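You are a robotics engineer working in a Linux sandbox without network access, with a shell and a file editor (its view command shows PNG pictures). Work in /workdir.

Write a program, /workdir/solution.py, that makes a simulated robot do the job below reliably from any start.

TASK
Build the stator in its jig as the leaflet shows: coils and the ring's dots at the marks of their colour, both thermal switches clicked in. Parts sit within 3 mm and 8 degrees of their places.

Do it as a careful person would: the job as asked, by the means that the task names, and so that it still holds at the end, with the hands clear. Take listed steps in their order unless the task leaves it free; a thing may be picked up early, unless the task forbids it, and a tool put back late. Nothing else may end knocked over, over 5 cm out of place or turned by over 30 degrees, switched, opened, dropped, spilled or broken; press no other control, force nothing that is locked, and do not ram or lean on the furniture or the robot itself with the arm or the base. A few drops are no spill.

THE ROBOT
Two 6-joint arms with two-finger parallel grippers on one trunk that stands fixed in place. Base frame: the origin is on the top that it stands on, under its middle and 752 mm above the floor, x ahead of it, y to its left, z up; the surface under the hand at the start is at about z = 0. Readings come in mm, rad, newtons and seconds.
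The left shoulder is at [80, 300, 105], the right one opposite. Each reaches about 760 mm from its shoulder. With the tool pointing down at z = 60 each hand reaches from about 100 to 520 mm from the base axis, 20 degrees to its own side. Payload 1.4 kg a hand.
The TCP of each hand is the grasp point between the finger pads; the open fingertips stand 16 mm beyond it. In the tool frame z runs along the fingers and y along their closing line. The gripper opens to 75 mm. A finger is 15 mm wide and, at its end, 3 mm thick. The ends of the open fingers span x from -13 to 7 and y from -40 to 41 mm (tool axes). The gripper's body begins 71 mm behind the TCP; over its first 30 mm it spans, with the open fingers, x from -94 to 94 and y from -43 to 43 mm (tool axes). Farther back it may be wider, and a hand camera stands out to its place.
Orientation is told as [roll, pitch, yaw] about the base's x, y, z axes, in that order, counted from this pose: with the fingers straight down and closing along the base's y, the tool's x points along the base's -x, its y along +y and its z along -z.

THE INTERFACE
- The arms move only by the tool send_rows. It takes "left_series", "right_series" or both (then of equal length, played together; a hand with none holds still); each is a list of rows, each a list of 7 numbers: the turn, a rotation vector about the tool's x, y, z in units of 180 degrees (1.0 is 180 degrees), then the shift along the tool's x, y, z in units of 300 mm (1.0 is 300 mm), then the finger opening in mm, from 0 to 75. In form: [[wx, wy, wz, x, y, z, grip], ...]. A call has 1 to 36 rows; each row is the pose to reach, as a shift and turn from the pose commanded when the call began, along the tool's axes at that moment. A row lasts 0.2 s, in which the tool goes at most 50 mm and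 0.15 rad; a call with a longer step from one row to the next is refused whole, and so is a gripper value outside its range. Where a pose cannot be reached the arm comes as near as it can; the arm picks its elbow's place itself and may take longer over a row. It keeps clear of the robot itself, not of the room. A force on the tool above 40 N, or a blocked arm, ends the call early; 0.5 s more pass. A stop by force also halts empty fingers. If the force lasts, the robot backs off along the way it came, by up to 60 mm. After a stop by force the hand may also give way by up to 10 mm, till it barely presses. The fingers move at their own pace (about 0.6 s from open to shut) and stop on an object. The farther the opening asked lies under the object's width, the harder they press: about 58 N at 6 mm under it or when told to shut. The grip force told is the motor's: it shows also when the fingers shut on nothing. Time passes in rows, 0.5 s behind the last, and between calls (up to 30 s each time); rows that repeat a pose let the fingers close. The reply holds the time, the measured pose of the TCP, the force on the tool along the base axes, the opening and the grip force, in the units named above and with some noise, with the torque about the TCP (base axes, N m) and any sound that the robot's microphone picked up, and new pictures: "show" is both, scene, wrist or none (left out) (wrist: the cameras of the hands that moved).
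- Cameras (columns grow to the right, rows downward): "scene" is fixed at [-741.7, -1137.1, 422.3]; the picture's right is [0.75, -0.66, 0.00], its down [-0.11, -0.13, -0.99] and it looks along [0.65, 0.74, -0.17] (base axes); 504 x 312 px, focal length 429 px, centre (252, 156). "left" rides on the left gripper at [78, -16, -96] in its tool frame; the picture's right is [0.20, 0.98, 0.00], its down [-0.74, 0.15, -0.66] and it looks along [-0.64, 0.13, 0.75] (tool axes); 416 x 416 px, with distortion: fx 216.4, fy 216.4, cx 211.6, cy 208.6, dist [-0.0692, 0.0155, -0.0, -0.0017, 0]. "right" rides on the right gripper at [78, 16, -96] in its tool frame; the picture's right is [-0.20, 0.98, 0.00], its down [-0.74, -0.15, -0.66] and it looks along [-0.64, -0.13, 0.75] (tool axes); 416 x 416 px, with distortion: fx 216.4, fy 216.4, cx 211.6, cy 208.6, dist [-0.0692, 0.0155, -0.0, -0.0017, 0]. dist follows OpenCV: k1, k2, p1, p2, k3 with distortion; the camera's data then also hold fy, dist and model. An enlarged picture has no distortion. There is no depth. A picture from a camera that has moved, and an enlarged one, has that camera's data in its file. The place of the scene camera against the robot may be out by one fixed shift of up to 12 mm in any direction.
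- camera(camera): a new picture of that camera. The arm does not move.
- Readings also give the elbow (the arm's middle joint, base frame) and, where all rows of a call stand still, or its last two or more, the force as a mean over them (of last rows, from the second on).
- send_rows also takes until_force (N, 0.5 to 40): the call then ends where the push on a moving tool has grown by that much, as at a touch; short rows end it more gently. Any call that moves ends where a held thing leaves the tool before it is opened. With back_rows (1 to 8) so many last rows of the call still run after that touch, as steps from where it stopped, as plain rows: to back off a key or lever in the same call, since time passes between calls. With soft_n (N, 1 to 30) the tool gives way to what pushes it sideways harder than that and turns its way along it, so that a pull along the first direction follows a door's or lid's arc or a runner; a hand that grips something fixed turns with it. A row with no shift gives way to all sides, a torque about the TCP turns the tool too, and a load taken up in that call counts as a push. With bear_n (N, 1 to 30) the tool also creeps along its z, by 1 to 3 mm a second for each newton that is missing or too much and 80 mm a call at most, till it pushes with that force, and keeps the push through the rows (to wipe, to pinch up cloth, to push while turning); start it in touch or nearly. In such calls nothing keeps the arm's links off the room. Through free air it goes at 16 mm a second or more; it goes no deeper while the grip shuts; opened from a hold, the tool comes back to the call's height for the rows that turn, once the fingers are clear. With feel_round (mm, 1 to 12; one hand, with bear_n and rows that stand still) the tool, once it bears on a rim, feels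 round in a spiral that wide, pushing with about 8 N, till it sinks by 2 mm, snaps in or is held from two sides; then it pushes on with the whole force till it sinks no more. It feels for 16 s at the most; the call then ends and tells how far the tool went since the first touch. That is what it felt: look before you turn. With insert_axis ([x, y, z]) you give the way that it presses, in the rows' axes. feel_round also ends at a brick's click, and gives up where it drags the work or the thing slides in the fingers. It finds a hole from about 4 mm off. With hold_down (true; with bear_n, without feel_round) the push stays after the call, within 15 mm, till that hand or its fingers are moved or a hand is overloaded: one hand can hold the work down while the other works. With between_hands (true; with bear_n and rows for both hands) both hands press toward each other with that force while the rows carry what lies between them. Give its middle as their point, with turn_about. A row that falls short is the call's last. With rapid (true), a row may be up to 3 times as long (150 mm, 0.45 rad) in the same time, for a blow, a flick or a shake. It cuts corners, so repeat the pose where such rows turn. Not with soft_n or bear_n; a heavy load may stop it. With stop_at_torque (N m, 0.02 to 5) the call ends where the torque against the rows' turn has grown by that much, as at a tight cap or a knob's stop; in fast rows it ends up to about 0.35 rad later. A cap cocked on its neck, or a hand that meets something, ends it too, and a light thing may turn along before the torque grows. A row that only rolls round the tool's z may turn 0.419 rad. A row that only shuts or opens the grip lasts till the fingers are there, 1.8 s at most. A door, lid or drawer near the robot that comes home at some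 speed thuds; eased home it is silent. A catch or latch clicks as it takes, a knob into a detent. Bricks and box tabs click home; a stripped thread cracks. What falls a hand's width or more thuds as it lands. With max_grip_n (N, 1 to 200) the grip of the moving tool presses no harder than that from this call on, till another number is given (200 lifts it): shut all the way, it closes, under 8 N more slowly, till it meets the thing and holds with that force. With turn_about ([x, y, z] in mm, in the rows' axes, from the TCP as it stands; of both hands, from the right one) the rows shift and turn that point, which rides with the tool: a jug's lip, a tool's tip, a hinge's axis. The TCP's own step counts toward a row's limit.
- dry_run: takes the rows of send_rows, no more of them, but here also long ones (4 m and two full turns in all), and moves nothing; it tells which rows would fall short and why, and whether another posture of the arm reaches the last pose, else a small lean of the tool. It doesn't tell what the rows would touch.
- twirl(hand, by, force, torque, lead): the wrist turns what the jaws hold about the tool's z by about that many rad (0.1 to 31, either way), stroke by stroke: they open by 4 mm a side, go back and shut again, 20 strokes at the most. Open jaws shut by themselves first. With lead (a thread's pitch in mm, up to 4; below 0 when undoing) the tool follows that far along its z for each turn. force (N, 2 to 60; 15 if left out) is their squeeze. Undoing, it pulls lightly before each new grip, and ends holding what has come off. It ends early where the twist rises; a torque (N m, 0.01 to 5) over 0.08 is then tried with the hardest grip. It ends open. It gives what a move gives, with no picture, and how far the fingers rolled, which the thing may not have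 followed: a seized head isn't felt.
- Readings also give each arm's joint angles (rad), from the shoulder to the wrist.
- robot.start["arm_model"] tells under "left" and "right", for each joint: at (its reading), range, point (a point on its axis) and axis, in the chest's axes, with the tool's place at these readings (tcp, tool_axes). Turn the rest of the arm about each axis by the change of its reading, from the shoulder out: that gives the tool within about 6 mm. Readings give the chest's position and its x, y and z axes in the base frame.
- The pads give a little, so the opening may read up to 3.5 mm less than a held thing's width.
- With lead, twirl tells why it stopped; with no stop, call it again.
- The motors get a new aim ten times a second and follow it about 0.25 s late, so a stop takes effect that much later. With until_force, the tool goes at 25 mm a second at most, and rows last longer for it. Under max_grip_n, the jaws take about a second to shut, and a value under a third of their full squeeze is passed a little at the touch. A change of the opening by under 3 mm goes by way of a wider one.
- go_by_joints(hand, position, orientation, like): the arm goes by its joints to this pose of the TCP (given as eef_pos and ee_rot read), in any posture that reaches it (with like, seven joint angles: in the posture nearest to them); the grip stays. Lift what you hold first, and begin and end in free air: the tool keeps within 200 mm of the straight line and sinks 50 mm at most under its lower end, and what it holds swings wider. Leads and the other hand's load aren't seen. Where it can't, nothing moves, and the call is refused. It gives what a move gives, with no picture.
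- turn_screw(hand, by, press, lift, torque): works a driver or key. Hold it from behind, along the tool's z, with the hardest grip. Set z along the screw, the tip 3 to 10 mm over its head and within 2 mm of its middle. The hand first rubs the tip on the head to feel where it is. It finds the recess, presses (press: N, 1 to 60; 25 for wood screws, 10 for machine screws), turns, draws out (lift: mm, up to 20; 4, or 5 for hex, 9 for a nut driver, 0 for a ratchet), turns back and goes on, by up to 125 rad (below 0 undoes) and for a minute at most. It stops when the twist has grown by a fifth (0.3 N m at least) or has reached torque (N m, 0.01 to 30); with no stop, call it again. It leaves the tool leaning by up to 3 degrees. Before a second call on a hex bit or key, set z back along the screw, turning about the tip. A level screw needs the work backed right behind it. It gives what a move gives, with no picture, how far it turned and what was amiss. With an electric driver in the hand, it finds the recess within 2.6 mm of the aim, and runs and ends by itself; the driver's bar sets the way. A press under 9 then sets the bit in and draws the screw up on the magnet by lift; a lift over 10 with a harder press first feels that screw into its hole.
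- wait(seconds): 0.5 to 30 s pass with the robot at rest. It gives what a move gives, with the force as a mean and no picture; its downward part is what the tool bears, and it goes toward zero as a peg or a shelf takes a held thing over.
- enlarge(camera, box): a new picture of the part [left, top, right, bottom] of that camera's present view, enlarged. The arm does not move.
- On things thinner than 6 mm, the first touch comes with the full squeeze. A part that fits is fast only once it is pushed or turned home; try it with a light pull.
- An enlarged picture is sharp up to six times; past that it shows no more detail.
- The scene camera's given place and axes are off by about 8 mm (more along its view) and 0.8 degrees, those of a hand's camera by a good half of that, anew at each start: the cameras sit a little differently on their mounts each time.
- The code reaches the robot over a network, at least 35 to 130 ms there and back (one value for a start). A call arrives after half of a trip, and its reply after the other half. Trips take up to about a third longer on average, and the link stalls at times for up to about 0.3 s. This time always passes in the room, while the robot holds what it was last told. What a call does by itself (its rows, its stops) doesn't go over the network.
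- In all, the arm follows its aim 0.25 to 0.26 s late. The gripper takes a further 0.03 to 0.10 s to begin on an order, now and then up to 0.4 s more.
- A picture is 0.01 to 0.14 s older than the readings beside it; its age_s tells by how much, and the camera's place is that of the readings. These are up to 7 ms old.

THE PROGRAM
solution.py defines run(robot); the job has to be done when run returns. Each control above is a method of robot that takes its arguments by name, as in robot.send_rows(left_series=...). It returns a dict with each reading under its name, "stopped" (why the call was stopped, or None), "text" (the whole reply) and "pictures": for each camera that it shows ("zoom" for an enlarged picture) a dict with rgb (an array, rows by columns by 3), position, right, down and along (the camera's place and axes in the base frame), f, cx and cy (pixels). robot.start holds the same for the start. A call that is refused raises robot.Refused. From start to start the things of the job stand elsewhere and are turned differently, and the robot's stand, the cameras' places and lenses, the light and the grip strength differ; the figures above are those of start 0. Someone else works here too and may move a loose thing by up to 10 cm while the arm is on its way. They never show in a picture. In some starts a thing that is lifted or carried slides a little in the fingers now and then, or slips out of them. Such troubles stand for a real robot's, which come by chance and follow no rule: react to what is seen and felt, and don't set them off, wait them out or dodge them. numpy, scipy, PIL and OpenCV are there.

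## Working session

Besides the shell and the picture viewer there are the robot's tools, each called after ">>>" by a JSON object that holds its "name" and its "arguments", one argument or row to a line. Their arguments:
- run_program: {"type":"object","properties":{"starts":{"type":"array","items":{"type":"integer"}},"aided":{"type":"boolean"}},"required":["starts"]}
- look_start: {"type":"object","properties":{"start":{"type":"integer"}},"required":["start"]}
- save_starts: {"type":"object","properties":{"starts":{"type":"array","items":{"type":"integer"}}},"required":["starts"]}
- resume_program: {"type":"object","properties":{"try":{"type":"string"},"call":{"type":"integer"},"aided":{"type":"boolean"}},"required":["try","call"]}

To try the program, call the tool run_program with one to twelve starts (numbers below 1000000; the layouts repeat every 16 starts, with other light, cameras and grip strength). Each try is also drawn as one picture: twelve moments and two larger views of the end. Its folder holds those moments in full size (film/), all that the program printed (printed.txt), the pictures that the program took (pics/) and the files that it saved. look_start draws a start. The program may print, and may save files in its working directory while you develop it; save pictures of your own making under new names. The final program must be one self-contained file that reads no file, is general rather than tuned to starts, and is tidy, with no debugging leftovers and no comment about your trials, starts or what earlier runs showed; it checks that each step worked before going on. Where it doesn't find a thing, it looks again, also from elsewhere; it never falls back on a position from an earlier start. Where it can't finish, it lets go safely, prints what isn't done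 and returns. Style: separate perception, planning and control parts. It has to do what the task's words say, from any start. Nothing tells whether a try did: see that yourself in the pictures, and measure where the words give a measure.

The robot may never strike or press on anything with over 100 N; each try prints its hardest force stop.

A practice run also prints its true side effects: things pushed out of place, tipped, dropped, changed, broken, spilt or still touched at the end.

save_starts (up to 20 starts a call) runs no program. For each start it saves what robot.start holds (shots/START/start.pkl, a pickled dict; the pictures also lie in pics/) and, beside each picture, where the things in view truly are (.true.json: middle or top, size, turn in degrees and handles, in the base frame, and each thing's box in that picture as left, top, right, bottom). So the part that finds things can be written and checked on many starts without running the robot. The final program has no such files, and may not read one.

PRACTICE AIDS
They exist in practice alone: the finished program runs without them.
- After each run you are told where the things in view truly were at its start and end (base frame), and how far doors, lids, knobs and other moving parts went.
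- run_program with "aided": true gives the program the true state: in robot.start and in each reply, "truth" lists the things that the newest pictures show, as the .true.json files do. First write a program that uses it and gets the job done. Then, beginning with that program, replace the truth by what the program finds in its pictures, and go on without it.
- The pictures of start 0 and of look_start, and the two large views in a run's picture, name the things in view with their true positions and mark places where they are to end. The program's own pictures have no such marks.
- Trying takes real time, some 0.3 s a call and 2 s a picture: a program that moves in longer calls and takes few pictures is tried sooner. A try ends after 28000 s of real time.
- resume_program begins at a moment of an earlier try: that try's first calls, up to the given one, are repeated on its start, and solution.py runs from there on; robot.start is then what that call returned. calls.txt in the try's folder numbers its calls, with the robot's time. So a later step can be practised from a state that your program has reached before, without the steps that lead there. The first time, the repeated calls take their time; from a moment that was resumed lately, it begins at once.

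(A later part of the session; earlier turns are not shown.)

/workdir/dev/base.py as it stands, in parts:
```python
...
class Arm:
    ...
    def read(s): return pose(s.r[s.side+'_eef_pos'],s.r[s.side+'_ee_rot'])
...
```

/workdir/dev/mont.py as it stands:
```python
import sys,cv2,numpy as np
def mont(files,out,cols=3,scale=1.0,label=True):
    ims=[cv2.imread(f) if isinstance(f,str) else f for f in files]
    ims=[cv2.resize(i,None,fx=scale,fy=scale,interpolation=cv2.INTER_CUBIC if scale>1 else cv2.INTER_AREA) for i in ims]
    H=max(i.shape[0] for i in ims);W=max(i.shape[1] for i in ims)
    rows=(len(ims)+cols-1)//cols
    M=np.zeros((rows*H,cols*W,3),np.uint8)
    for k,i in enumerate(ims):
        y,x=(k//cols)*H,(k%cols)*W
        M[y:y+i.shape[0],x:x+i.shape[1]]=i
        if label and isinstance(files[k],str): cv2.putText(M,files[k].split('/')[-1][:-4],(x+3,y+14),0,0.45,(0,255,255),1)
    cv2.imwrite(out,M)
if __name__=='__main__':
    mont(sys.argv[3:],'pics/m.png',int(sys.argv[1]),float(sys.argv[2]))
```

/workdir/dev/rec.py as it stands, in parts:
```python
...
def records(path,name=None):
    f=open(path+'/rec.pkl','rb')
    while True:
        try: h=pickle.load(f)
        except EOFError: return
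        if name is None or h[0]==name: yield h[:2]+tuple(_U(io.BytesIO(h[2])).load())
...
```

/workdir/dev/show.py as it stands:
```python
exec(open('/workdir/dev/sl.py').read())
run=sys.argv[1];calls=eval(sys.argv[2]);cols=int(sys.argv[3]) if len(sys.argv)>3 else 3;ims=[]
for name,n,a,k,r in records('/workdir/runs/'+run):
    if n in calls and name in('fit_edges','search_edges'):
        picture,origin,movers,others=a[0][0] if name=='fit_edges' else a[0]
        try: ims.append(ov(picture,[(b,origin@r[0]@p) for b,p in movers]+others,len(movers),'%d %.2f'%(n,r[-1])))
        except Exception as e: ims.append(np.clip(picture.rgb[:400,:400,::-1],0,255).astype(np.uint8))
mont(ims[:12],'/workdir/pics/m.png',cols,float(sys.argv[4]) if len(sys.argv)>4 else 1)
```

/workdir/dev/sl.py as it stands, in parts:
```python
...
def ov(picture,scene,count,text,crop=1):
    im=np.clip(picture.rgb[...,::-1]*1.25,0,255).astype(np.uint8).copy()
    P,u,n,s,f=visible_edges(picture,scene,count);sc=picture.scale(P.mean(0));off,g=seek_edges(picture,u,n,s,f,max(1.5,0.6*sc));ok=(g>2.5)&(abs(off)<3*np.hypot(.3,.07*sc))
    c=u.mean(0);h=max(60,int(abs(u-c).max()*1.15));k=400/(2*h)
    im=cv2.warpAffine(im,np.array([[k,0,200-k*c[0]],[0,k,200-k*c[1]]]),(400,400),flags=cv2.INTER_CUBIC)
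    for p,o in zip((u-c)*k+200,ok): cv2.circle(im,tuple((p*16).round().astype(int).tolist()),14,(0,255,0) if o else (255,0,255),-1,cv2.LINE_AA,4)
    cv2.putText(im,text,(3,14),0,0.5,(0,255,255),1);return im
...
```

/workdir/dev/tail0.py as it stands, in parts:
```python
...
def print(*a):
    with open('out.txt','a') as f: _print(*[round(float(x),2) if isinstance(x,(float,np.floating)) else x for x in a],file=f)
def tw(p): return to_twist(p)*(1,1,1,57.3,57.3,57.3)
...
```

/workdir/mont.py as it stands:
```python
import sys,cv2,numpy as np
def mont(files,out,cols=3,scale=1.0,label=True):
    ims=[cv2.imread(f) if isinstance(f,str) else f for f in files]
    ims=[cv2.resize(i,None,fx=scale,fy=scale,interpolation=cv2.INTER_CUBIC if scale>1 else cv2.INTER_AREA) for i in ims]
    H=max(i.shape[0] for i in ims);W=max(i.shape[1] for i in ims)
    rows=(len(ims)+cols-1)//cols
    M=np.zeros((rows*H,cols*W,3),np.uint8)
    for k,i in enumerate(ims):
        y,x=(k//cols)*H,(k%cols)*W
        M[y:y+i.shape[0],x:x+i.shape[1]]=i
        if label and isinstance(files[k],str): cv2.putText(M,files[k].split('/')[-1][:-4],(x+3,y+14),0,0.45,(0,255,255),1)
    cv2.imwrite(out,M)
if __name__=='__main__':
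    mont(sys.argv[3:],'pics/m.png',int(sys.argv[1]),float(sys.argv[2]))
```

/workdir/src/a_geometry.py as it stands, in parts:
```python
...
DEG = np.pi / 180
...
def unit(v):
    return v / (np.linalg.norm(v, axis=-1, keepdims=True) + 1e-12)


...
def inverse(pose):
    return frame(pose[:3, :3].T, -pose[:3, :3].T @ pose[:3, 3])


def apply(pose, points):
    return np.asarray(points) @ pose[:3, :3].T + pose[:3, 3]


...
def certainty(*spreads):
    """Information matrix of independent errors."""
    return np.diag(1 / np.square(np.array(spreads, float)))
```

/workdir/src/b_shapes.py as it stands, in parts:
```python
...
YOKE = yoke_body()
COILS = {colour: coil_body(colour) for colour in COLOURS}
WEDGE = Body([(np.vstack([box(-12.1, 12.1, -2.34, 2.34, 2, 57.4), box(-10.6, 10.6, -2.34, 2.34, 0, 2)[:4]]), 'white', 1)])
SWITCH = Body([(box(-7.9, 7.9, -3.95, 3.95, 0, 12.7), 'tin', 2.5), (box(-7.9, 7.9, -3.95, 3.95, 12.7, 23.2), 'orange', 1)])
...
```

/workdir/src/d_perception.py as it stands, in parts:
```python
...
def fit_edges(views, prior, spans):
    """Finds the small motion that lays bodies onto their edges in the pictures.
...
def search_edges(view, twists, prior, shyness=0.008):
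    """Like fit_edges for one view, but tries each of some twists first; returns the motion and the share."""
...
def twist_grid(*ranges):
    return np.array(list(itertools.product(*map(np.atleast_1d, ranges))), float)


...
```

View /workdir/pics/m.png

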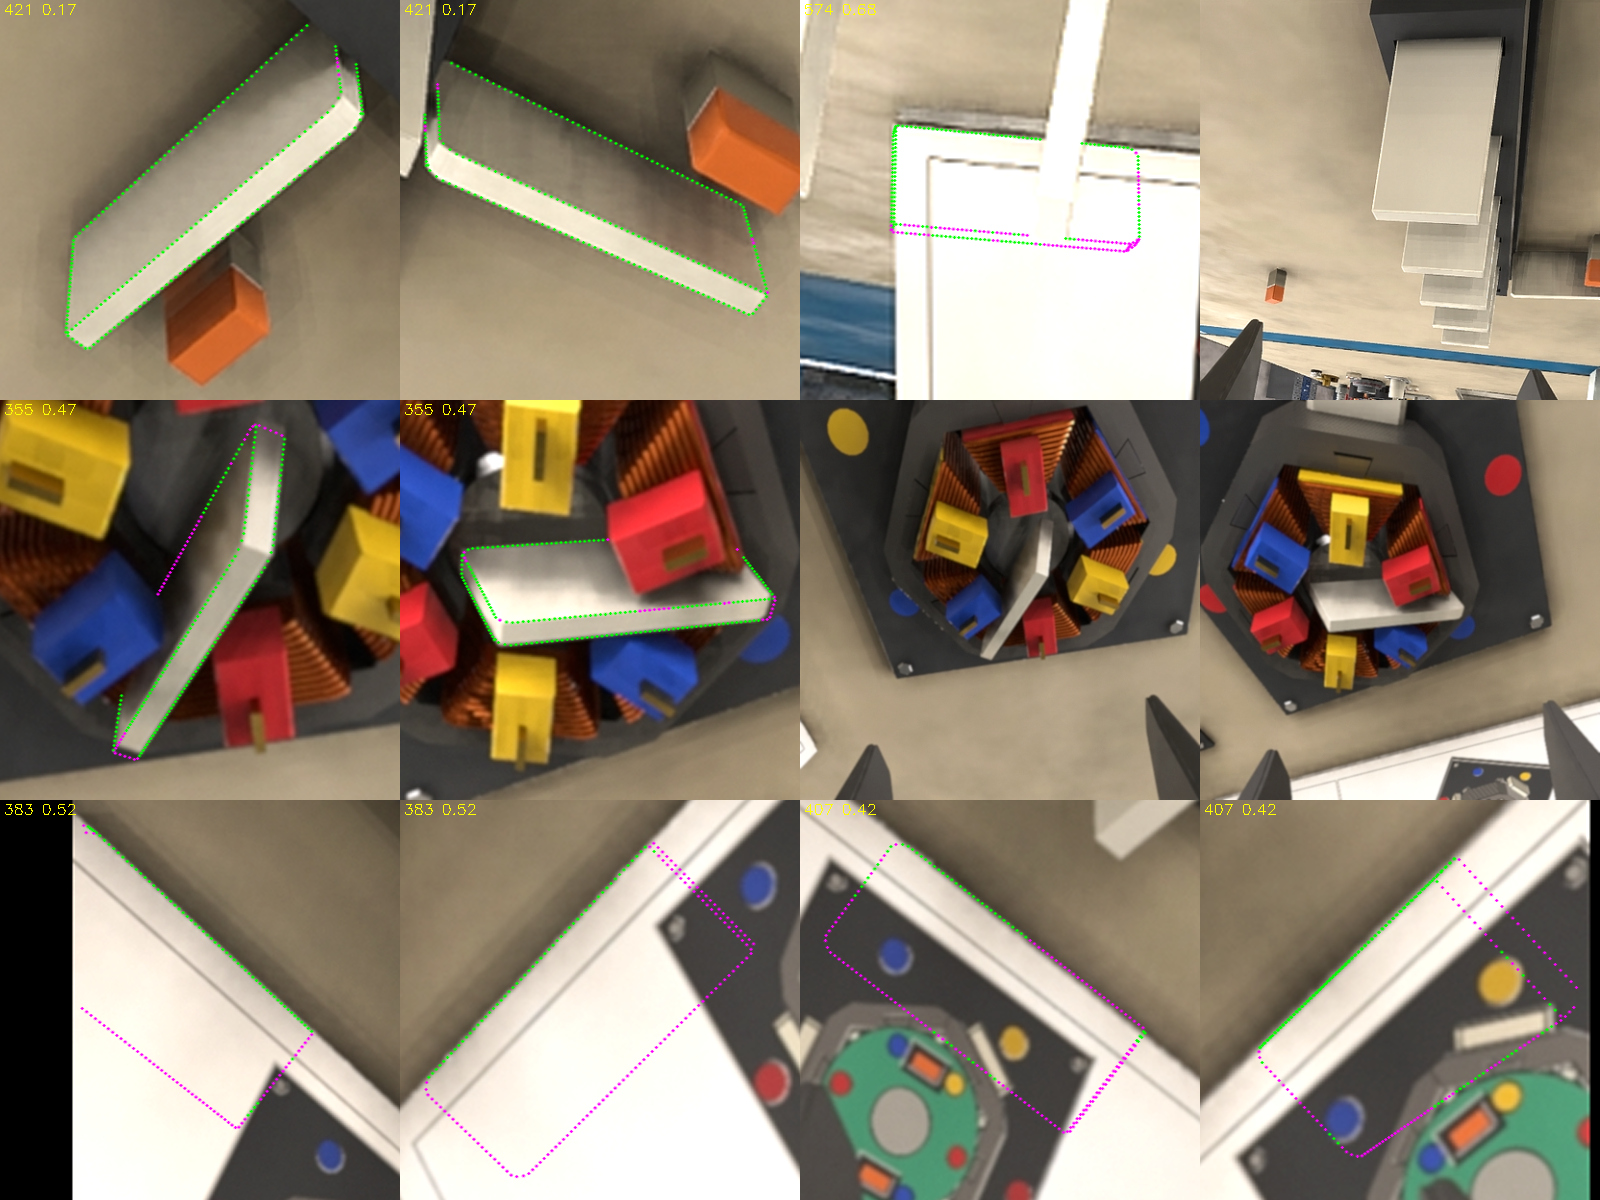

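```bash
cd /workdir && grep -A12 "== wedge right 5.84" runs/041_start12/out.txt | cut -c1-150; echo; grep -A9 -E "== wedge" runs/041_start14/out.txt | grep -E "==|inspect|at grip|width|again" | cut -c1-150 | sed -n 11,50p; python3 dev/show.py 041_start12 "range(356,370)" 4; cp pics/m.png pics/m1.png; python3 dev/show.py 041_start14 "range(448,467)" 4
```

```text
== wedge right 5.84 True 0 [344.85 -43.8   56.16] [-0.64  0.02 -0.77] 4.6 355
 inspect 0.92 [-1.64 -1.11 -0.68 -0.12  0.1  -0.11]
 inspect 0.89 [ 0.61  0.54 -0.61 -0.06  0.06  0.01]
 inspect 0.91 [-0.34 -3.99 -0.44 -0.03 -0.09 -2.6 ]
 at grip [ 3.41 -0.78 -2.17  1.75 -0.09  1.76]
 inspect 0.78 [-11.02 -10.17   0.22  -0.02  -0.     0.85]
 at grip [10.32  2.67 -8.43 -0.5   0.16 -0.47]
 inspect 0.75 [-2.06 -4.75 -0.04 -0.02 -0.02  0.2 ]
 at grip [ 5.68  0.16  2.82 -0.59  1.83  0.69]
 width 0.0
wedge: no grip
wedge: there is no way to carry it
 examine wedge [349.5  -40.09  57.12] 0.16 (array([351.21, -32.15,  33.96]), array([ 0.02, -0.02,  1.  ]), np.float64(-128.37723133492273)) 375

 at grip [-2.18 -0.48 -1.92  0.14 -0.08 -0.26]
 hold 0.99 [-0.18  0.   -0.07 -0.14 -0.01  0.02] [-2.36 -0.   -1.98 -0.14 -0.09  0.02] width 3.5
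== wedge right 9.2 True 0 [ 637.74 -275.51   32.63] [-0.64 -0.   -0.77] 4.6 347
 inspect 0.95 [ 1.15 -0.83 -0.1  -0.07 -0.07 -0.09]
 inspect 0.94 [ 0.38  0.61 -0.12  0.02 -0.02  0.04]
 inspect 0.98 [ 2.53  0.46 -0.11  0.04  0.03 -5.92]
 at grip [-4.26 -0.34 -1.12  3.97 -0.12  4.52]
 inspect 0.99 [ 1.49 -0.58  0.24 -0.02 -0.02 -5.53]
 at grip [-0.17  1.96 -0.63  3.37  0.11  4.43]
 hold 0.98 [ 0.49 -0.45 -0.22 -0.54  0.01 -0.54] [ 0.32 -0.45 -0.84 -0.54  0.11 -0.54] width 3.3
== wedge right 14.95 True 20 [ 663.56 -300.6    32.65] [-0.77  0.   -0.64] 24.2 417
 inspect 0.9 [-1.07  1.86  0.34 -0.01  0.01 -0.05]
 inspect 0.96 [-0.27 -0.2  -0.08 -0.03 -0.    0.05]
 inspect 0.83 [ 0.17 -0.34  0.16  0.12 -0.12 -0.79]
 at grip [-1.58  0.78 -0.44  0.55 -0.21  0.65]
 hold 0.69 [ 0.02  0.22  0.16 -0.03 -0.01 -0.  ] [-1.55  0.22 -0.28 -0.03 -0.21 -0.  ] width 23.2
== wedge right 16.17 True 20 [ 689.38 -325.68   32.67] [-0.82  0.   -0.57] 24.2 449
 inspect 0.81 [-0.53  1.28 -0.07  0.05 -0.01 -2.39]
 inspect 0.99 [-0.73 -0.48 -0.08 -0.04  0.11 -2.82]
 inspect 0.55 [ 0.6  -0.45  0.64 -0.03  0.05 -4.56]
 at grip [-5.98  3.02 -4.47  3.47 -0.49  2.93]
 inspect 0.95 [ 0.47  1.57 -0.69 -0.01  0.03 -1.69]
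 at grip [ 8.85 -0.59  3.67  3.44  2.64 -2.06]
 inspect 0.56 [ 0.7  -2.76 -0.13 -0.01  0.02 -2.34]
 at grip [-3.86 -1.22  2.69  3.74  2.11 -1.43]
 width 0.0
== wedge right 15.19 True 20 [ 689.89 -326.52   32.34] [-0.76  0.   -0.64] 4.6 463
 inspect 0.46 [ 2.49 -2.44  0.18  0.12  0.04 13.58]
 again 0.41 [ 2.31 -3.2   0.1   0.05 -0.02 14.22]
 inspect 0.76 [-2.82  0.2  -0.38 -0.08  0.04 -1.65]
== wedge right 18.34 True 20 [ 712.39 -350.56   32.3 ] [-0.88 -0.   -0.47] 24.2 554
 inspect 0.7 [-0.6   0.44  0.16 -0.12  0.11 -1.11]
 inspect 0.69 [-9.14  8.22  1.08 -0.1   0.11 -1.5 ]
 inspect 0.53 [-7.44  9.33  0.21  0.05 -0.06 -0.97]
 at grip [  0.43   0.12 -12.68   0.82  -0.18   0.71]
 inspect 0.85 [-5.66  6.1   0.14 -0.15  0.2  -1.7 ]
 at grip [-0.93 -0.64 -2.24  1.77 -0.22  0.72]
 inspect 0.91 [ 0.24 -0.04 -1.69 -0.04  0.09 -0.55]
 at grip [ 0.45  1.59  9.35  0.51 -0.1   0.38]
 width 0.0
```

View /workdir/pics/m1.png

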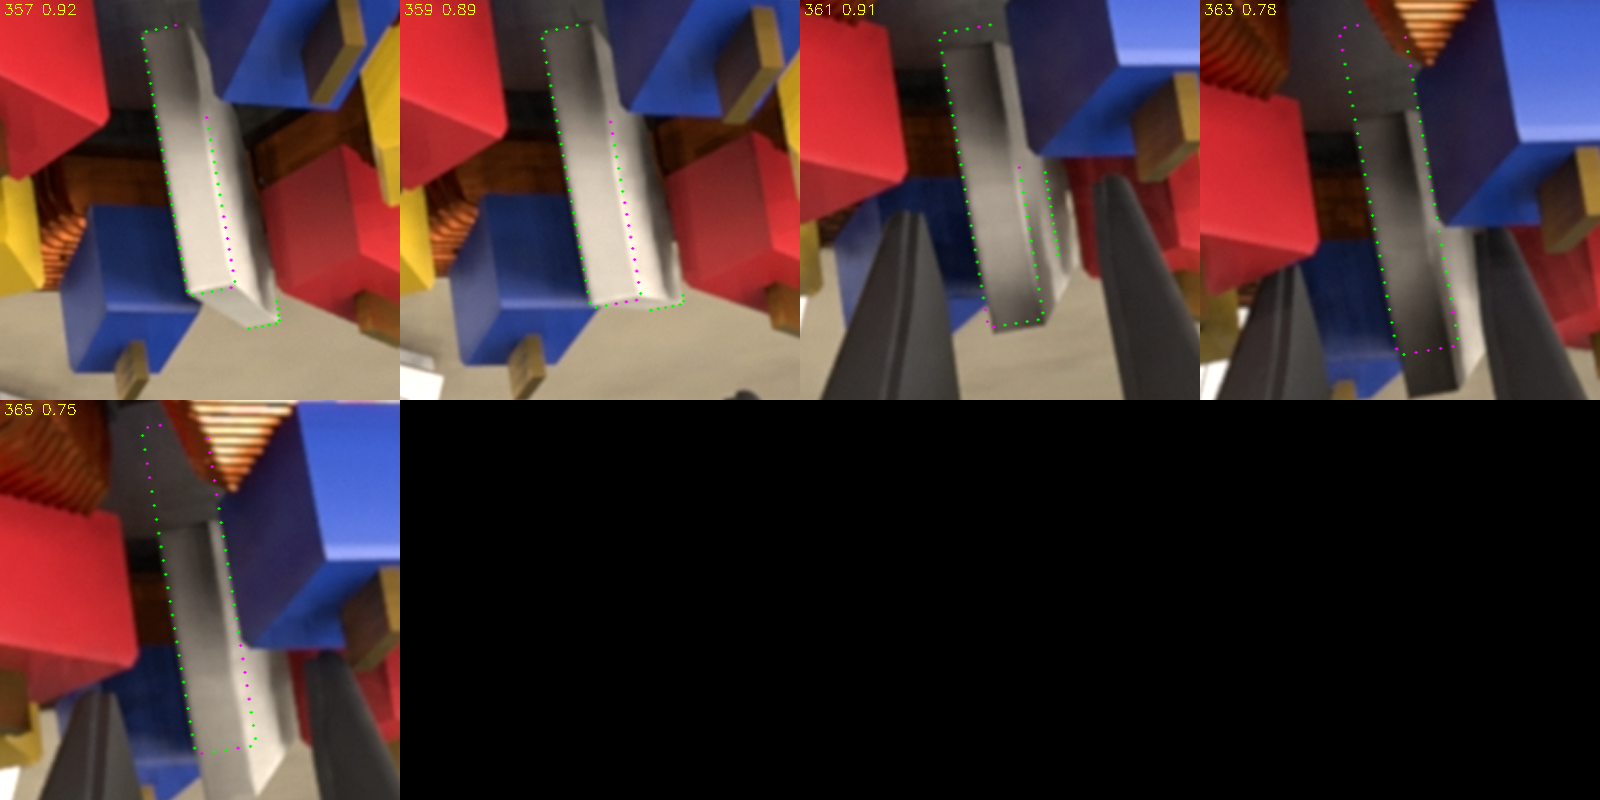

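View /workdir/pics/m.png

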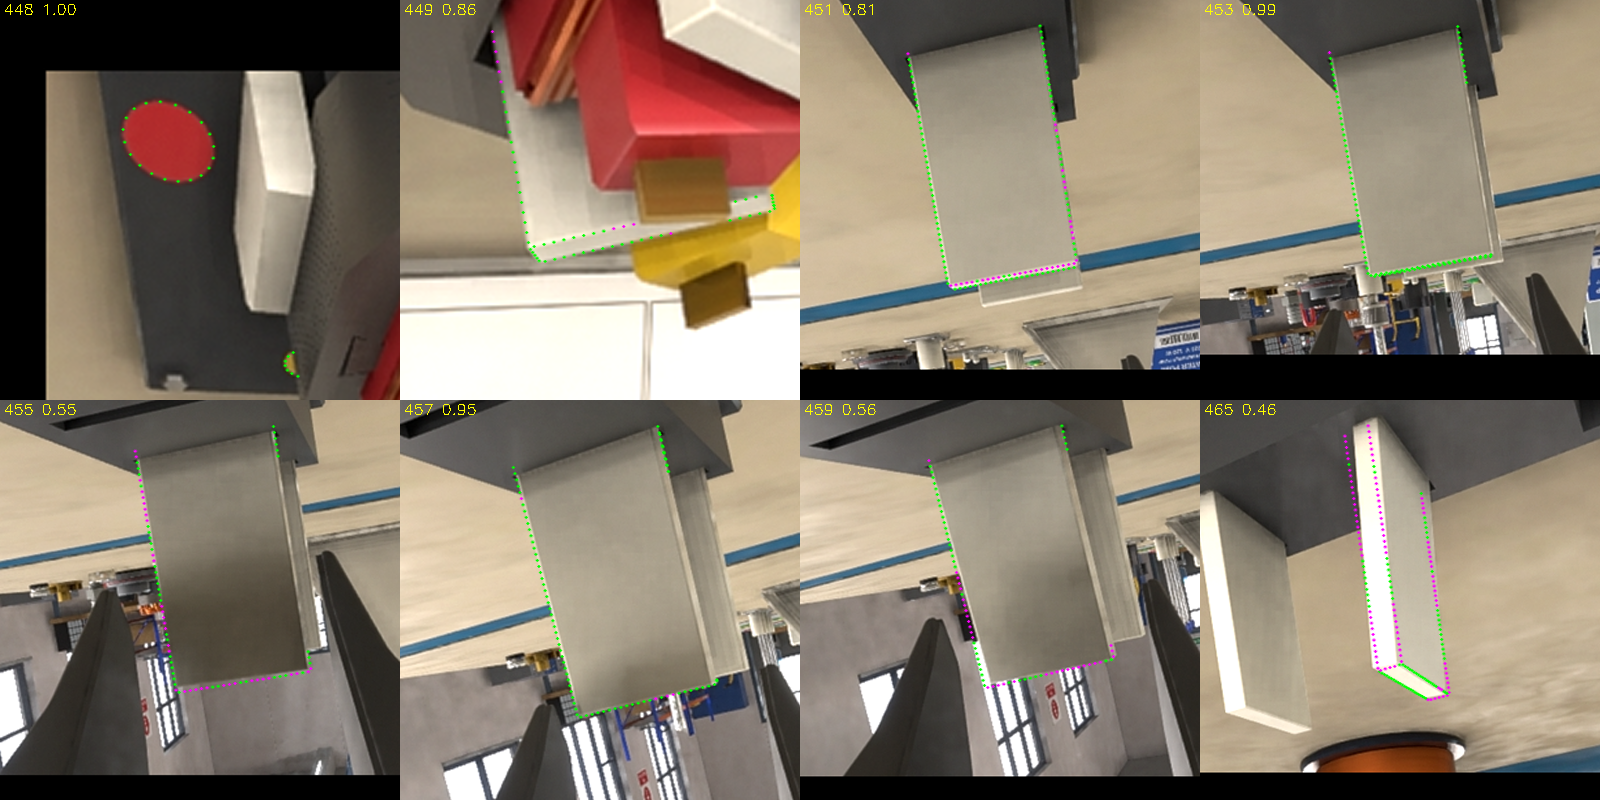

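```bash
cd /workdir && awk '/== blue/{c++} c>=1' runs/041_start9/out.txt | awk '/== blue/{n++} n==2' | grep -v world | cut -c1-140 | sed -e 's/  */ /g' | head -70; grep -E "^==|^[a-z]+:|SLID" runs/041_start9/out.txt | cut -c1-100 | head -24
```

```text
== blue right 3.19 True 0 [269.29 127.55 31.21] [-0. -0. -1.] 12 267
 inspect 0.79 [ 1.52 0.46 -0.15 -0.04 0.02 -0.22]
 inspect 0.8 [ 0.7 -0.37 0.01 -0.01 -0.02 0.08]
 inspect 0.79 [ 1.05 -0.74 -0.13 0.01 0.01 -0.09]
 at grip [ 1.05 0.43 -2.98 0.28 -0.07 0.03]
 inspect 0.78 [-0.05 -0.44 0.03 -0.09 0.03 -0.08]
 at grip [-0.43 -1.94 0.06 0.44 0.09 -0.03]
 slips 84.0 0.19 0.51 -4.5 0 0.64 -3.5 -2 SLID
 hold 0.43 [-0.72 0.26 0.09 0.27 -0.05 -0.09] [-0.41 0. -4.44 0. 0.09 0. ] width 11.3
 guide 0.86 [ 0. 0.03 -0.08 -0. 0. 0.04]
 offset True [-0.91 0. 66.74] [-0.05 -0.17 0.06] [-1.3, -0.1, -1.8]
 slips 65.1 0.55 0.62 -1.5 0 0.62 -1.5 0 
 hold 0.39 [-0.68 -0.07 0.09 0.22 -0.01 -0.12] [-0.41 0. -4.44 0. 0.09 0. ] width 11.3
 guide 0.73 [ 0.02 0. -0.17 -0. 0. -0.01]
 offset True [ 0.01 -1.03 31.6 ] [-2.04 -0.25 0.19] [1.0, 0.7, -1.4]
 offset False [ 0.63 -2.01 29.82] [-2.02 -0.42 0.21] [0.0, -0.1, 2.5]
 guide 0.78 [-0.01 0.02 -0.18 -0. 0. 0.02]
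 offset True [ 1.37 -0.97 30.33] [-2.02 -0.49 0.12] [0.0, -0.1, 2.5]
 offset False [ 0.86 -0.71 29.99] [-1.94 -0.39 0. ] [-0.3, 1.5, 4.1]
 offset False [ 0.8 -0.78 29.89] [-1.94 -0.39 0.02] [-1.1, 0.2, 3.8]
 offset False [ 0.77 -0.85 29.81] [-1.82 -0.4 0.04] [0.2, -0.1, 3.5]
 offset False [ 0.71 -0.6 29.81] [-1.82 -0.4 -0.02] [-2.3, -0.9, 2.3]
 offset False [ 0.49 -0.48 29.59] [-1.82 -0.35 0.04] [-1.5, -0.2, 2.0]
 offset False [ 0.08 0.05 27.96] [-1.58 -0.33 0.27] [-3.7, -1.3, 0.6]
 offset False [ 0.08 0.05 27.96] [-1.58 -0.33 0.27] [-3.7, -1.3, 0.6]
 offset False [ 2.52 -0.6 13.7 ] [ 0.14 -0.51 0.14] [-2.5, -1.5, -2.7]
 offset False [ 2.52 -0.6 13.7 ] [ 0.14 -0.51 0.14] [-2.5, -1.5, -2.7]
 offset False [ 2.14 -0.46 4.1 ] [-0.26 -0.04 0.21] [-0.6, -0.1, 4.9]
 slips 45.0 0.58 0.65 -1.5 0 0.65 -1.0 -2 
 hold 0.26 [-0.77 0.56 0.04 0.1 -0.01 0. ] [-0.41 0. -4.44 0. 0.09 0. ] width 11.3
 offset False [ 2.14 -0.46 4.1 ] [-0.26 -0.04 0.21] [-0.6, -0.1, 4.9]
 guide 0.88 [ 0.52 0.33 -0.13 -0. 0. 0.36]
 offset True [ 2.9 -0.45 4.62] [-0.2 0.02 -0.2 ] [-0.6, -0.1, 4.9]
 offset False [2.01 0.3 4.45] [-0.24 0.21 -0.27] [-2.1, -1.7, 3.9]
 offset False [1.72 0.27 4.45] [-0.24 0.21 -0.25] [-0.6, -0.8, 4.3]
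 offset False [ 1.42 -0.46 4.41] [-0.23 0.32 -0.04] [-1.5, -1.0, 3.1]
 offset False [ 1.16 -0.55 4.36] [-0.22 0.42 -0.02] [-1.6, -0.8, 4.2]
 offset False [0.88 0.04 4.28] [-0.32 0.48 -0.05] [-1.7, -1.3, 3.3]
 offset False [ 0.66 -0.03 4.3 ] [-0.23 0.31 -0.03] [-3.4, -1.3, 4.4]
 offset False [ 0.54 -0.18 4.22] [-0.22 0.41 -0.02] [-2.4, -1.3, 4.5]
 offset False [ 0.49 -0.14 4.24] [-0.22 0.36 0.06] [-3.9, -2.5, 1.8]
 offset False [ 0.29 -0.09 4.08] [-0.21 0.46 -0.01] [-3.2, -1.4, 5.9]
 offset False [ 0.24 -0.27 4.15] [-0.32 0.47 -0.01] [-2.9, -0.9, 4.4]
 offset False [ 0.24 -0.27 4.15] [-0.32 0.47 -0.01] [-2.9, -0.9, 4.4]
 offset False [ 0.24 -0.27 4.15] [-0.32 0.47 -0.01] [-2.9, -0.9, 4.4]
 offset False [ 1.65 -0.23 4.38] [-0.19 0.09 0.18] [0.7, -0.5, 4.1]
 slips 46.0 0.57 0.65 -1.0 0 0.65 -1.0 -2 
 hold 0.36 [-1.17 0.47 -0.07 0.13 -0. -0.04] [-0.41 0. -4.44 0. 0.09 0. ] width 11.3
 offset False [ 1.65 -0.23 4.38] [-0.19 0.09 0.18] [0.7, -0.5, 4.1]
 offset False [ 1.65 -0.23 4.38] [-0.19 0.09 0.18] [0.7, -0.5, 4.1]
 guide 0.87 [ 0.02 0.02 -0.09 -0. 0. -0.06]
 offset True [ 0.5 -1.11 69.6 ] [-0.08 0.13 0.23] [-1.5, -1.8, -2.5]
 slips 65.1 0.57 0.62 -1.0 0 0.62 -1.0 0 
 hold 0.43 [-0.68 0.29 0.13 0.16 0.01 -0.11] [-0.41 0. -4.44 0. 0.09 0. ] width 11.3
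 guide 0.81 [ 0.02 -0.01 -0.14 -0. 0. -0.01]
 offset True [-1.04 -0.39 32.76] [2.01 0.13 0.23] [-0.8, -0.9, -1.6]
 offset False [-2.19 -0.27 31.43] [1.88 0.26 0.12] [0.0, -0.2, 3.6]
 guide 0.81 [-0.02 -0.02 -0.14 -0. 0. 0. ]
 offset True [-1.1 -0.36 31.96] [2.01 0.19 0.22] [0.0, -0.2, 3.6]
 offset False [-0.41 -0.81 31.56] [2.02 0.29 0.38] [-0.7, 0.3, 3.2]
 offset False [ 0.28 -0.25 31.89] [2.12 0.12 0.22] [-0.6, 0.2, 1.5]
 offset False [ 0.68 -0.56 32.04] [ 2.22 -0.06 0.37] [-0.2, 0.6, 2.9]
 offset False [ 4.38 2.18 31.89] [ 2.5 -0.88 0.17] [0.1, 0.3, 2.7]
 offset False [ 4.38 2.18 31.89] [ 2.5 -0.88 0.17] [0.1, 0.3, 2.7]
 offset False [ 2.17 -0.35 19.04] [-0.01 -0.21 0.1 ] [-0.4, -0.9, -1.2]
 offset False [ 2.17 -0.35 19.04] [-0.01 -0.21 0.1 ] [-0.4, -0.9, -1.2]
 offset False [2.49 0.34 6.4 ] [-0.18 -0.37 -0.15] [-1.6, -0.7, -1.6]
 offset False [2.49 0.34 6.4 ] [-0.18 -0.37 -0.15] [-1.6, -0.7, -1.6]
 offset False [1.53 0.1 4.02] [-0.06 -0.08 -0.03] [0.3, 0.3, 5.5]
 slips 46.0 0.56 0.64 -1.0 0 0.64 -1.0 -2 
== yoke left 0.76 True 0 [392.57 144.36  13.85] [ 0.  0. -1.] 11 97
   slips 94.6 0.20 0.79 5.0 0 0.81 4.5 1 SLID
== red left 1.3 True 0 [304.82 263.43  31.23] [-0.17  0.   -0.98] 12 135
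== red right 2.91 True 0 [190.53  -8.16  31.24] [-0. -0. -1.] 18 159
   slips 53.9 0.16 0.49 -3.0 0 0.53 -3.0 -1 SLID
== yellow left 2.26 True 0 [191.98 171.96  31.86] [-0.18 -0.   -0.98] 12 187
== yellow left 2.96 True 0 [472.89 333.82  32.06] [ 0.17 -0.   -0.98] 18 217
   slips 46.2 0.28 0.50 2.5 0 0.50 3.0 -1 SLID
== blue left 3.13 True 0 [307.76 323.58  31.23] [-0.34  0.   -0.94] 18 242
== blue right 3.19 True 0 [269.29 127.55  31.21] [-0. -0. -1.] 12 267
   slips 84.0 0.19 0.51 -4.5 0 0.64 -3.5 -2 SLID
blue: it does not go in
== blue left 3.53 True 0 [340.   80.   31.5] [-0.17  0.   -0.98] 18 422
   slips 52.2 0.68 0.85 1.0 0 0.85 1.0 0 SLID
== wedge right 1.34 True 0 [ 401.58 -304.27   32.78] [ 0. -0. -1.] 4.6 448
== wedge right 1.45 True 0 [ 401.86 -268.27   32.77] [ 0. -0. -1.] 4.6 479
== wedge right 1.61 True 0 [ 401.3  -340.27   32.8 ] [ 0. -0. -1.] 4.6 506
== wedge right 1.81 True 0 [ 402.14 -232.27   32.76] [-0.17 -0.   -0.98] 4.6 532
== wedge right 2.87 True 0 [ 401.02 -376.27   32.81] [-0.34 -0.   -0.94] 4.6 558
== wedge right 3.95 True 0 [ 400.75 -412.27   32.83] [-0.34 -0.   -0.94] 4.6 585
   slips 15.2 0.29 0.93 -1.5 0 0.93 -1.5 0 SLID
== ring right 6.41 True 0 [ 179.92 -271.32   12.17] [ 0.64  0.   -0.77] 22.8 613
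   slips 105.3 0.63 0.84 1.5 0 0.84 1.5 0 SLID
== switch right 0.96 True 0 [ 292.31 -430.31   12.31] [ 0.  0. -1.] 7.9 637
```

```bash
cd /workdir && cat > dev/t9.py <<'E'
exec(open('/workdir/dev/sl.py').read())
ims=[];run=sys.argv[1];calls=eval(sys.argv[2]);last=None
for name,n,a,k,r in records('/workdir/runs/'+run):
    if name=='fit_edges' and n in calls and abs(a[1][0,0]-16)<1e-6:
        picture,origin,movers,others=a[0][0]
        ims.append(ov(picture,[(b,origin@r[0]@p) for b,p in movers]+others,len(movers),'%d %.2f'%(n,r[-1])))
mont(ims[:12],'/workdir/pics/m.png',4,1)
E
python3 dev/t9.py 041_start9 "[*range(97,120),*range(159,180),*range(217,236),*range(267,290)]"; grep -E "hold|slips|at grip|^==" runs/041_start9/out.txt | head -42 | cut -c1-130 | sed -e 's/  */ /g'
```

```text
== yoke left 0.76 True 0 [392.57 144.36 13.85] [ 0. 0. -1.] 11 97
 at grip [ 1.3 1.6 0.82 -0.25 -0.23 0.18]
 slips 154.2 0.93 0.93 0.5 0 0.93 0.5 0 
 hold 0.96 [-0.06 0.03 0.16 -0.01 0. 0.07] [ 1.24 0.03 0.98 -0.01 -0.22 0.07] width 10.6
 slips 116.1 0.90 0.90 0.0 0 0.90 0.0 0 
 hold 0.94 [-0.01 0.01 0.03 -0.01 0.02 0.02] [ 1.23 0.04 1.01 -0.02 -0.2 0.09] width 10.6
 slips 94.6 0.20 0.79 5.0 0 0.81 4.5 1 SLID
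 hold 0.79 [-0.15 -0.02 0.29 -0.08 0.17 -0.06] [ 1.12 0.03 6.3 -0.1 -0.03 0.03] width 10.6
== red left 1.3 True 0 [304.82 263.43 31.23] [-0.17 0. -0.98] 12 135
 at grip [-0.51 -0.94 -0.8 0.22 -0.04 0.08]
 slips 105.0 0.66 0.72 0.5 0 0.73 0.5 1 
 hold 0.77 [ 0.79 -0.05 -0.1 0.35 0.04 -0.1 ] [ 0.29 -0.05 -0.9 0.35 -0. -0.1 ] width 11.6
 slips 107.4 0.56 0.56 0.0 0 0.56 0.0 0 
 hold 0.64 [0.25 0.02 0.01 0.17 0.01 0.01] [ 0.54 -0.03 -0.89 0.52 0.01 -0.09] width 11.6
== red right 2.91 True 0 [190.53 -8.16 31.24] [-0. -0. -1.] 18 159
 at grip [ 1.57 0.67 -0.26 0.04 0.14 -0.01]
 slips 53.9 0.16 0.49 -3.0 0 0.53 -3.0 -1 SLID
 hold 0.59 [-0.67 0.49 0.27 0.04 -0.04 -0.05] [ 0.89 0.49 -2.99 0.04 0.1 -0.05] width 17.4
 slips 52.1 0.54 0.62 0.5 0 0.67 0.5 -1 
 hold 0.53 [ 0.13 0.04 0.41 -0.06 -0.04 0.03] [ 0.89 0.49 -2.99 0.04 0.1 -0.05] width 17.4
== yellow left 2.26 True 0 [191.98 171.96 31.86] [-0.18 -0. -0.98] 12 187
 at grip [ 0.88 0.35 0.51 -0.06 0.05 -0.03]
 slips 98.0 0.83 0.83 0.0 0 0.83 0.0 0 
 hold 0.8 [-0.01 0. -0.19 -0.03 0.02 -0.04] [ 0.87 0. 0.31 -0.03 0.07 -0.04] width 11.2
 slips 88.1 0.72 0.72 0.0 0 0.72 0.0 0 
 hold 0.69 [ 0.21 -0.03 -0.13 -0.07 0.04 -0.03] [ 1.08 -0.03 0.18 -0.1 0.11 -0.08] width 11.2
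== yellow left 2.96 True 0 [472.89 333.82 32.06] [ 0.17 -0. -0.98] 18 217
 at grip [-0.16 -1.07 0.53 0.31 0.04 0.23]
 slips 46.2 0.28 0.50 2.5 0 0.50 3.0 -1 SLID
 hold 0.53 [ 0.21 -0.2 -0.13 0.1 0.01 0.03] [-0.59 0. 2.99 0. 0.04 0. ] width 17.2
 slips 39.7 0.79 0.79 0.0 0 0.79 -0.5 2 
 hold 0.55 [ 0.25 -0.02 -0.14 0.21 0.02 0.11] [-0.59 0. 2.99 0. 0.04 0. ] width 17.2
== blue left 3.13 True 0 [307.76 323.58 31.23] [-0.34 0. -0.94] 18 242
 at grip [-0.9 0.14 0.55 -0.07 0.16 -0.19]
 slips 63.3 0.71 0.79 1.0 0 0.80 0.5 1 
 hold 0.83 [ 0.65 -0.09 0.15 0.59 -0.01 -0.24] [-0.24 -0.1 0.7 0.59 0.15 -0.24] width 17.0
 slips 58.3 0.76 0.76 0.0 0 0.76 0.0 0 
 hold 0.8 [ 0.08 0.11 0.03 0.21 -0.01 -0.12] [-0.17 0.01 0.73 0.8 0.14 -0.36] width 17.0
== blue right 3.19 True 0 [269.29 127.55 31.21] [-0. -0. -1.] 12 267
 at grip [ 1.05 0.43 -2.98 0.28 -0.07 0.03]
 at grip [-0.43 -1.94 0.06 0.44 0.09 -0.03]
 slips 84.0 0.19 0.51 -4.5 0 0.64 -3.5 -2 SLID
```

View /workdir/pics/m.png

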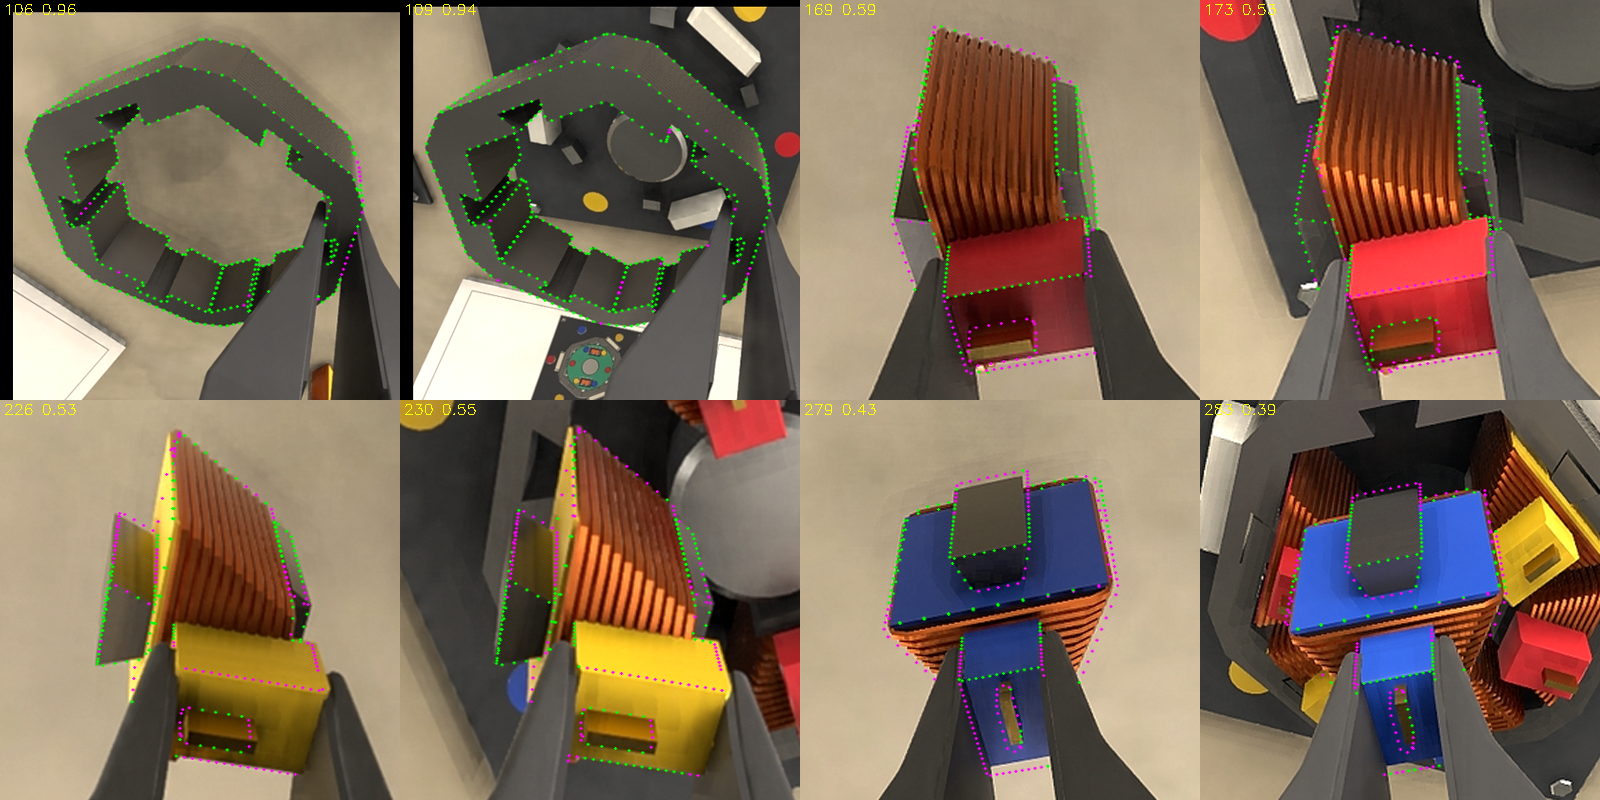

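```bash
cd /workdir && cat > dev/t10.py <<'E'
exec(open('/workdir/dev/sl.py').read())
G=twist_grid(np.arange(-8,8.1,.5),0,np.arange(-8,8.1,.5),0,np.arange(-10,10.1,2)*DEG,0)
nm={id(YOKE):'yoke',id(WEDGE):'wedge',id(SWITCH):'switch',**{id(COILS[c]):c for c in COILS}}
for run in sys.argv[1:]:
  for name,n,a,k,r in records('/workdir/runs/'+run,'fit_edges'):
    if abs(a[1][0,0]-16)<1e-6:
        view=a[0][0];picture,origin,movers,others=view
        m,s=search_edges(view,G,certainty(2,.15,2,.002,.05,.002),0.0)
        tot=m@movers[0][1]
        if s>r[2]+0.08 or r[2]<0.6: print(run[-2:],n,nm.get(id(movers[0][0]),'ring'),'w%.0f'%picture.opening,'%.2f -> %.2f'%(r[2],s),tw(m)[[0,2,4]].round(1),'tilt %.0f'%(np.arccos(-origin[2,2])/DEG))
E
python3 dev/t10.py 041_start9 & python3 dev/t10.py 041_start6 041_start11 > /tmp/o2; wait; cat /tmp/o2
```

```text
t9 129 yoke w11 0.79 -> 0.90 [-0.3  0.   0.8] tilt 1
t9 169 red w17 0.59 -> 0.73 [-1.6  2.4 -0.4] tilt 0
t9 173 red w17 0.53 -> 0.71 [-1.   2.5 -0.7] tilt 0
t9 226 yellow w17 0.53 -> 0.60 [ 2.5 -2.9 -1.2] tilt 10
t9 230 yellow w17 0.55 -> 0.65 [ 2.9 -3.1 -1.7] tilt 12
t9 279 blue w11 0.43 -> 0.73 [-3.2  5.1  0.2] tilt 1
t9 283 blue w11 0.39 -> 0.65 [-3.3  4.9  1.2] tilt 0
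t9 297 blue w11 0.26 -> 0.57 [-4.   4.7 -1.1] tilt 0
t9 311 blue w11 0.36 -> 0.61 [-3.6  4.4 -3.5] tilt 0
t9 315 blue w11 0.43 -> 0.75 [-3.2  4.7  1.8] tilt 0
t9 328 blue w11 0.36 -> 0.64 [-3.   3.1 -1.2] tilt 0
t9 342 blue w11 0.40 -> 0.65 [-2.9  2.9 -1.2] tilt 0
t9 346 blue w11 0.44 -> 0.75 [-2.9  4.4  1.2] tilt 0
t9 365 blue w11 0.42 -> 0.63 [-2.8  2.8 -1.1] tilt 0
t9 379 blue w11 0.38 -> 0.60 [-2.8  2.8 -1.2] tilt 0
t9 383 blue w11 0.44 -> 0.78 [-2.9  4.2  1.4] tilt 0
t9 396 blue w11 0.39 -> 0.64 [-2.8  2.8 -1. ] tilt 0
t9 410 blue w11 0.42 -> 0.65 [-2.7  2.7 -1.1] tilt 0
t9 416 blue w11 0.49 -> 0.77 [-2.7  4.6  0.5] tilt 0
t9 648 switch w7 0.59 -> 0.61 [ 0.4 -1.1  4.3] tilt 0
t9 651 switch w7 0.59 -> 0.66 [ 0.2 -0.5  4.7] tilt 0
t9 671 switch w7 0.66 -> 0.76 [-0.3  0.3  4.2] tilt 10
t6 480 switch w7 0.56 -> 0.74 [ 1.7 -1.6 -3.3] tilt 10
11 206 red w17 0.62 -> 0.71 [-0.1  0.8 -0.6] tilt 0
11 210 red w17 0.58 -> 0.59 [-0.   0.1 -0.1] tilt 5
11 304 yellow w19 0.42 -> 0.49 [ 0.9 -1.5  4.6] tilt 44
11 308 yellow w19 0.43 -> 0.50 [ 1.6 -5.7  1.7] tilt 54
11 323 yellow w18 0.58 -> 0.65 [ 2.5  1.3 -6.7] tilt 1
11 327 yellow w18 0.57 -> 0.68 [ 2.5  0.8 -6.1] tilt 0
```

```bash
cd /workdir && cat > dev/t11.py <<'E'
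exec(open('/workdir/dev/sl.py').read())
nm={id(YOKE):'yoke',id(WEDGE):'wedge',id(SWITCH):'switch',**{id(COILS[c]):'coil' for c in COILS}}
D={}
for run in sys.argv[1:]:
  for name,n,a,k,r in records('/workdir/runs/'+run,'fit_edges'):
    if abs(a[1][0,0]-16)<1e-6 and not (run=='041_start9' and 160<n<420):
        view=a[0][0];picture,origin,movers,others=view
        m,_,s=fit_edges([view],certainty(2,.15,2,.002,.004,.002),(1.2,.8,.6,.6))
        los=unit(-apply(inverse(origin),picture.eye)*(1,0,1))
        D.setdefault((nm.get(id(movers[0][0]),'ring'),round(picture.opening/6)),[]).append((m[:3,3]@los,s))
for k,v in sorted(D.items()): v=np.array(v);print(k,len(v),'LOS mean %.2f sd %.2f'%(v[:,0].mean(),v[:,0].std()),np.percentile(v[:,0],[0,100]),'share %.2f'%v[:,1].mean())
E
python3 dev/t11.py 041_start9 041_start6 041_start11 041_start12 041_start14
```

```text
('coil', 2) 41 LOS mean -0.14 sd 0.96 [-1.94  3.63] share 0.75
('coil', 3) 19 LOS mean -0.30 sd 0.93 [-2.24  1.19] share 0.64
('coil', 4) 2 LOS mean -1.22 sd 0.30 [-1.52 -0.93] share 0.69
('ring', 4) 4 LOS mean -0.11 sd 0.28 [-0.48  0.31] share 0.84
('switch', 1) 6 LOS mean -1.28 sd 0.82 [-2.64 -0.03] share 0.68
('wedge', 1) 50 LOS mean -0.14 sd 0.86 [-4.4   1.25] share 0.94
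('wedge', 4) 3 LOS mean 2.31 sd 0.43 [1.71 2.67] share 0.61
('yoke', 2) 12 LOS mean -0.00 sd 0.21 [-0.56  0.3 ] share 0.95
```

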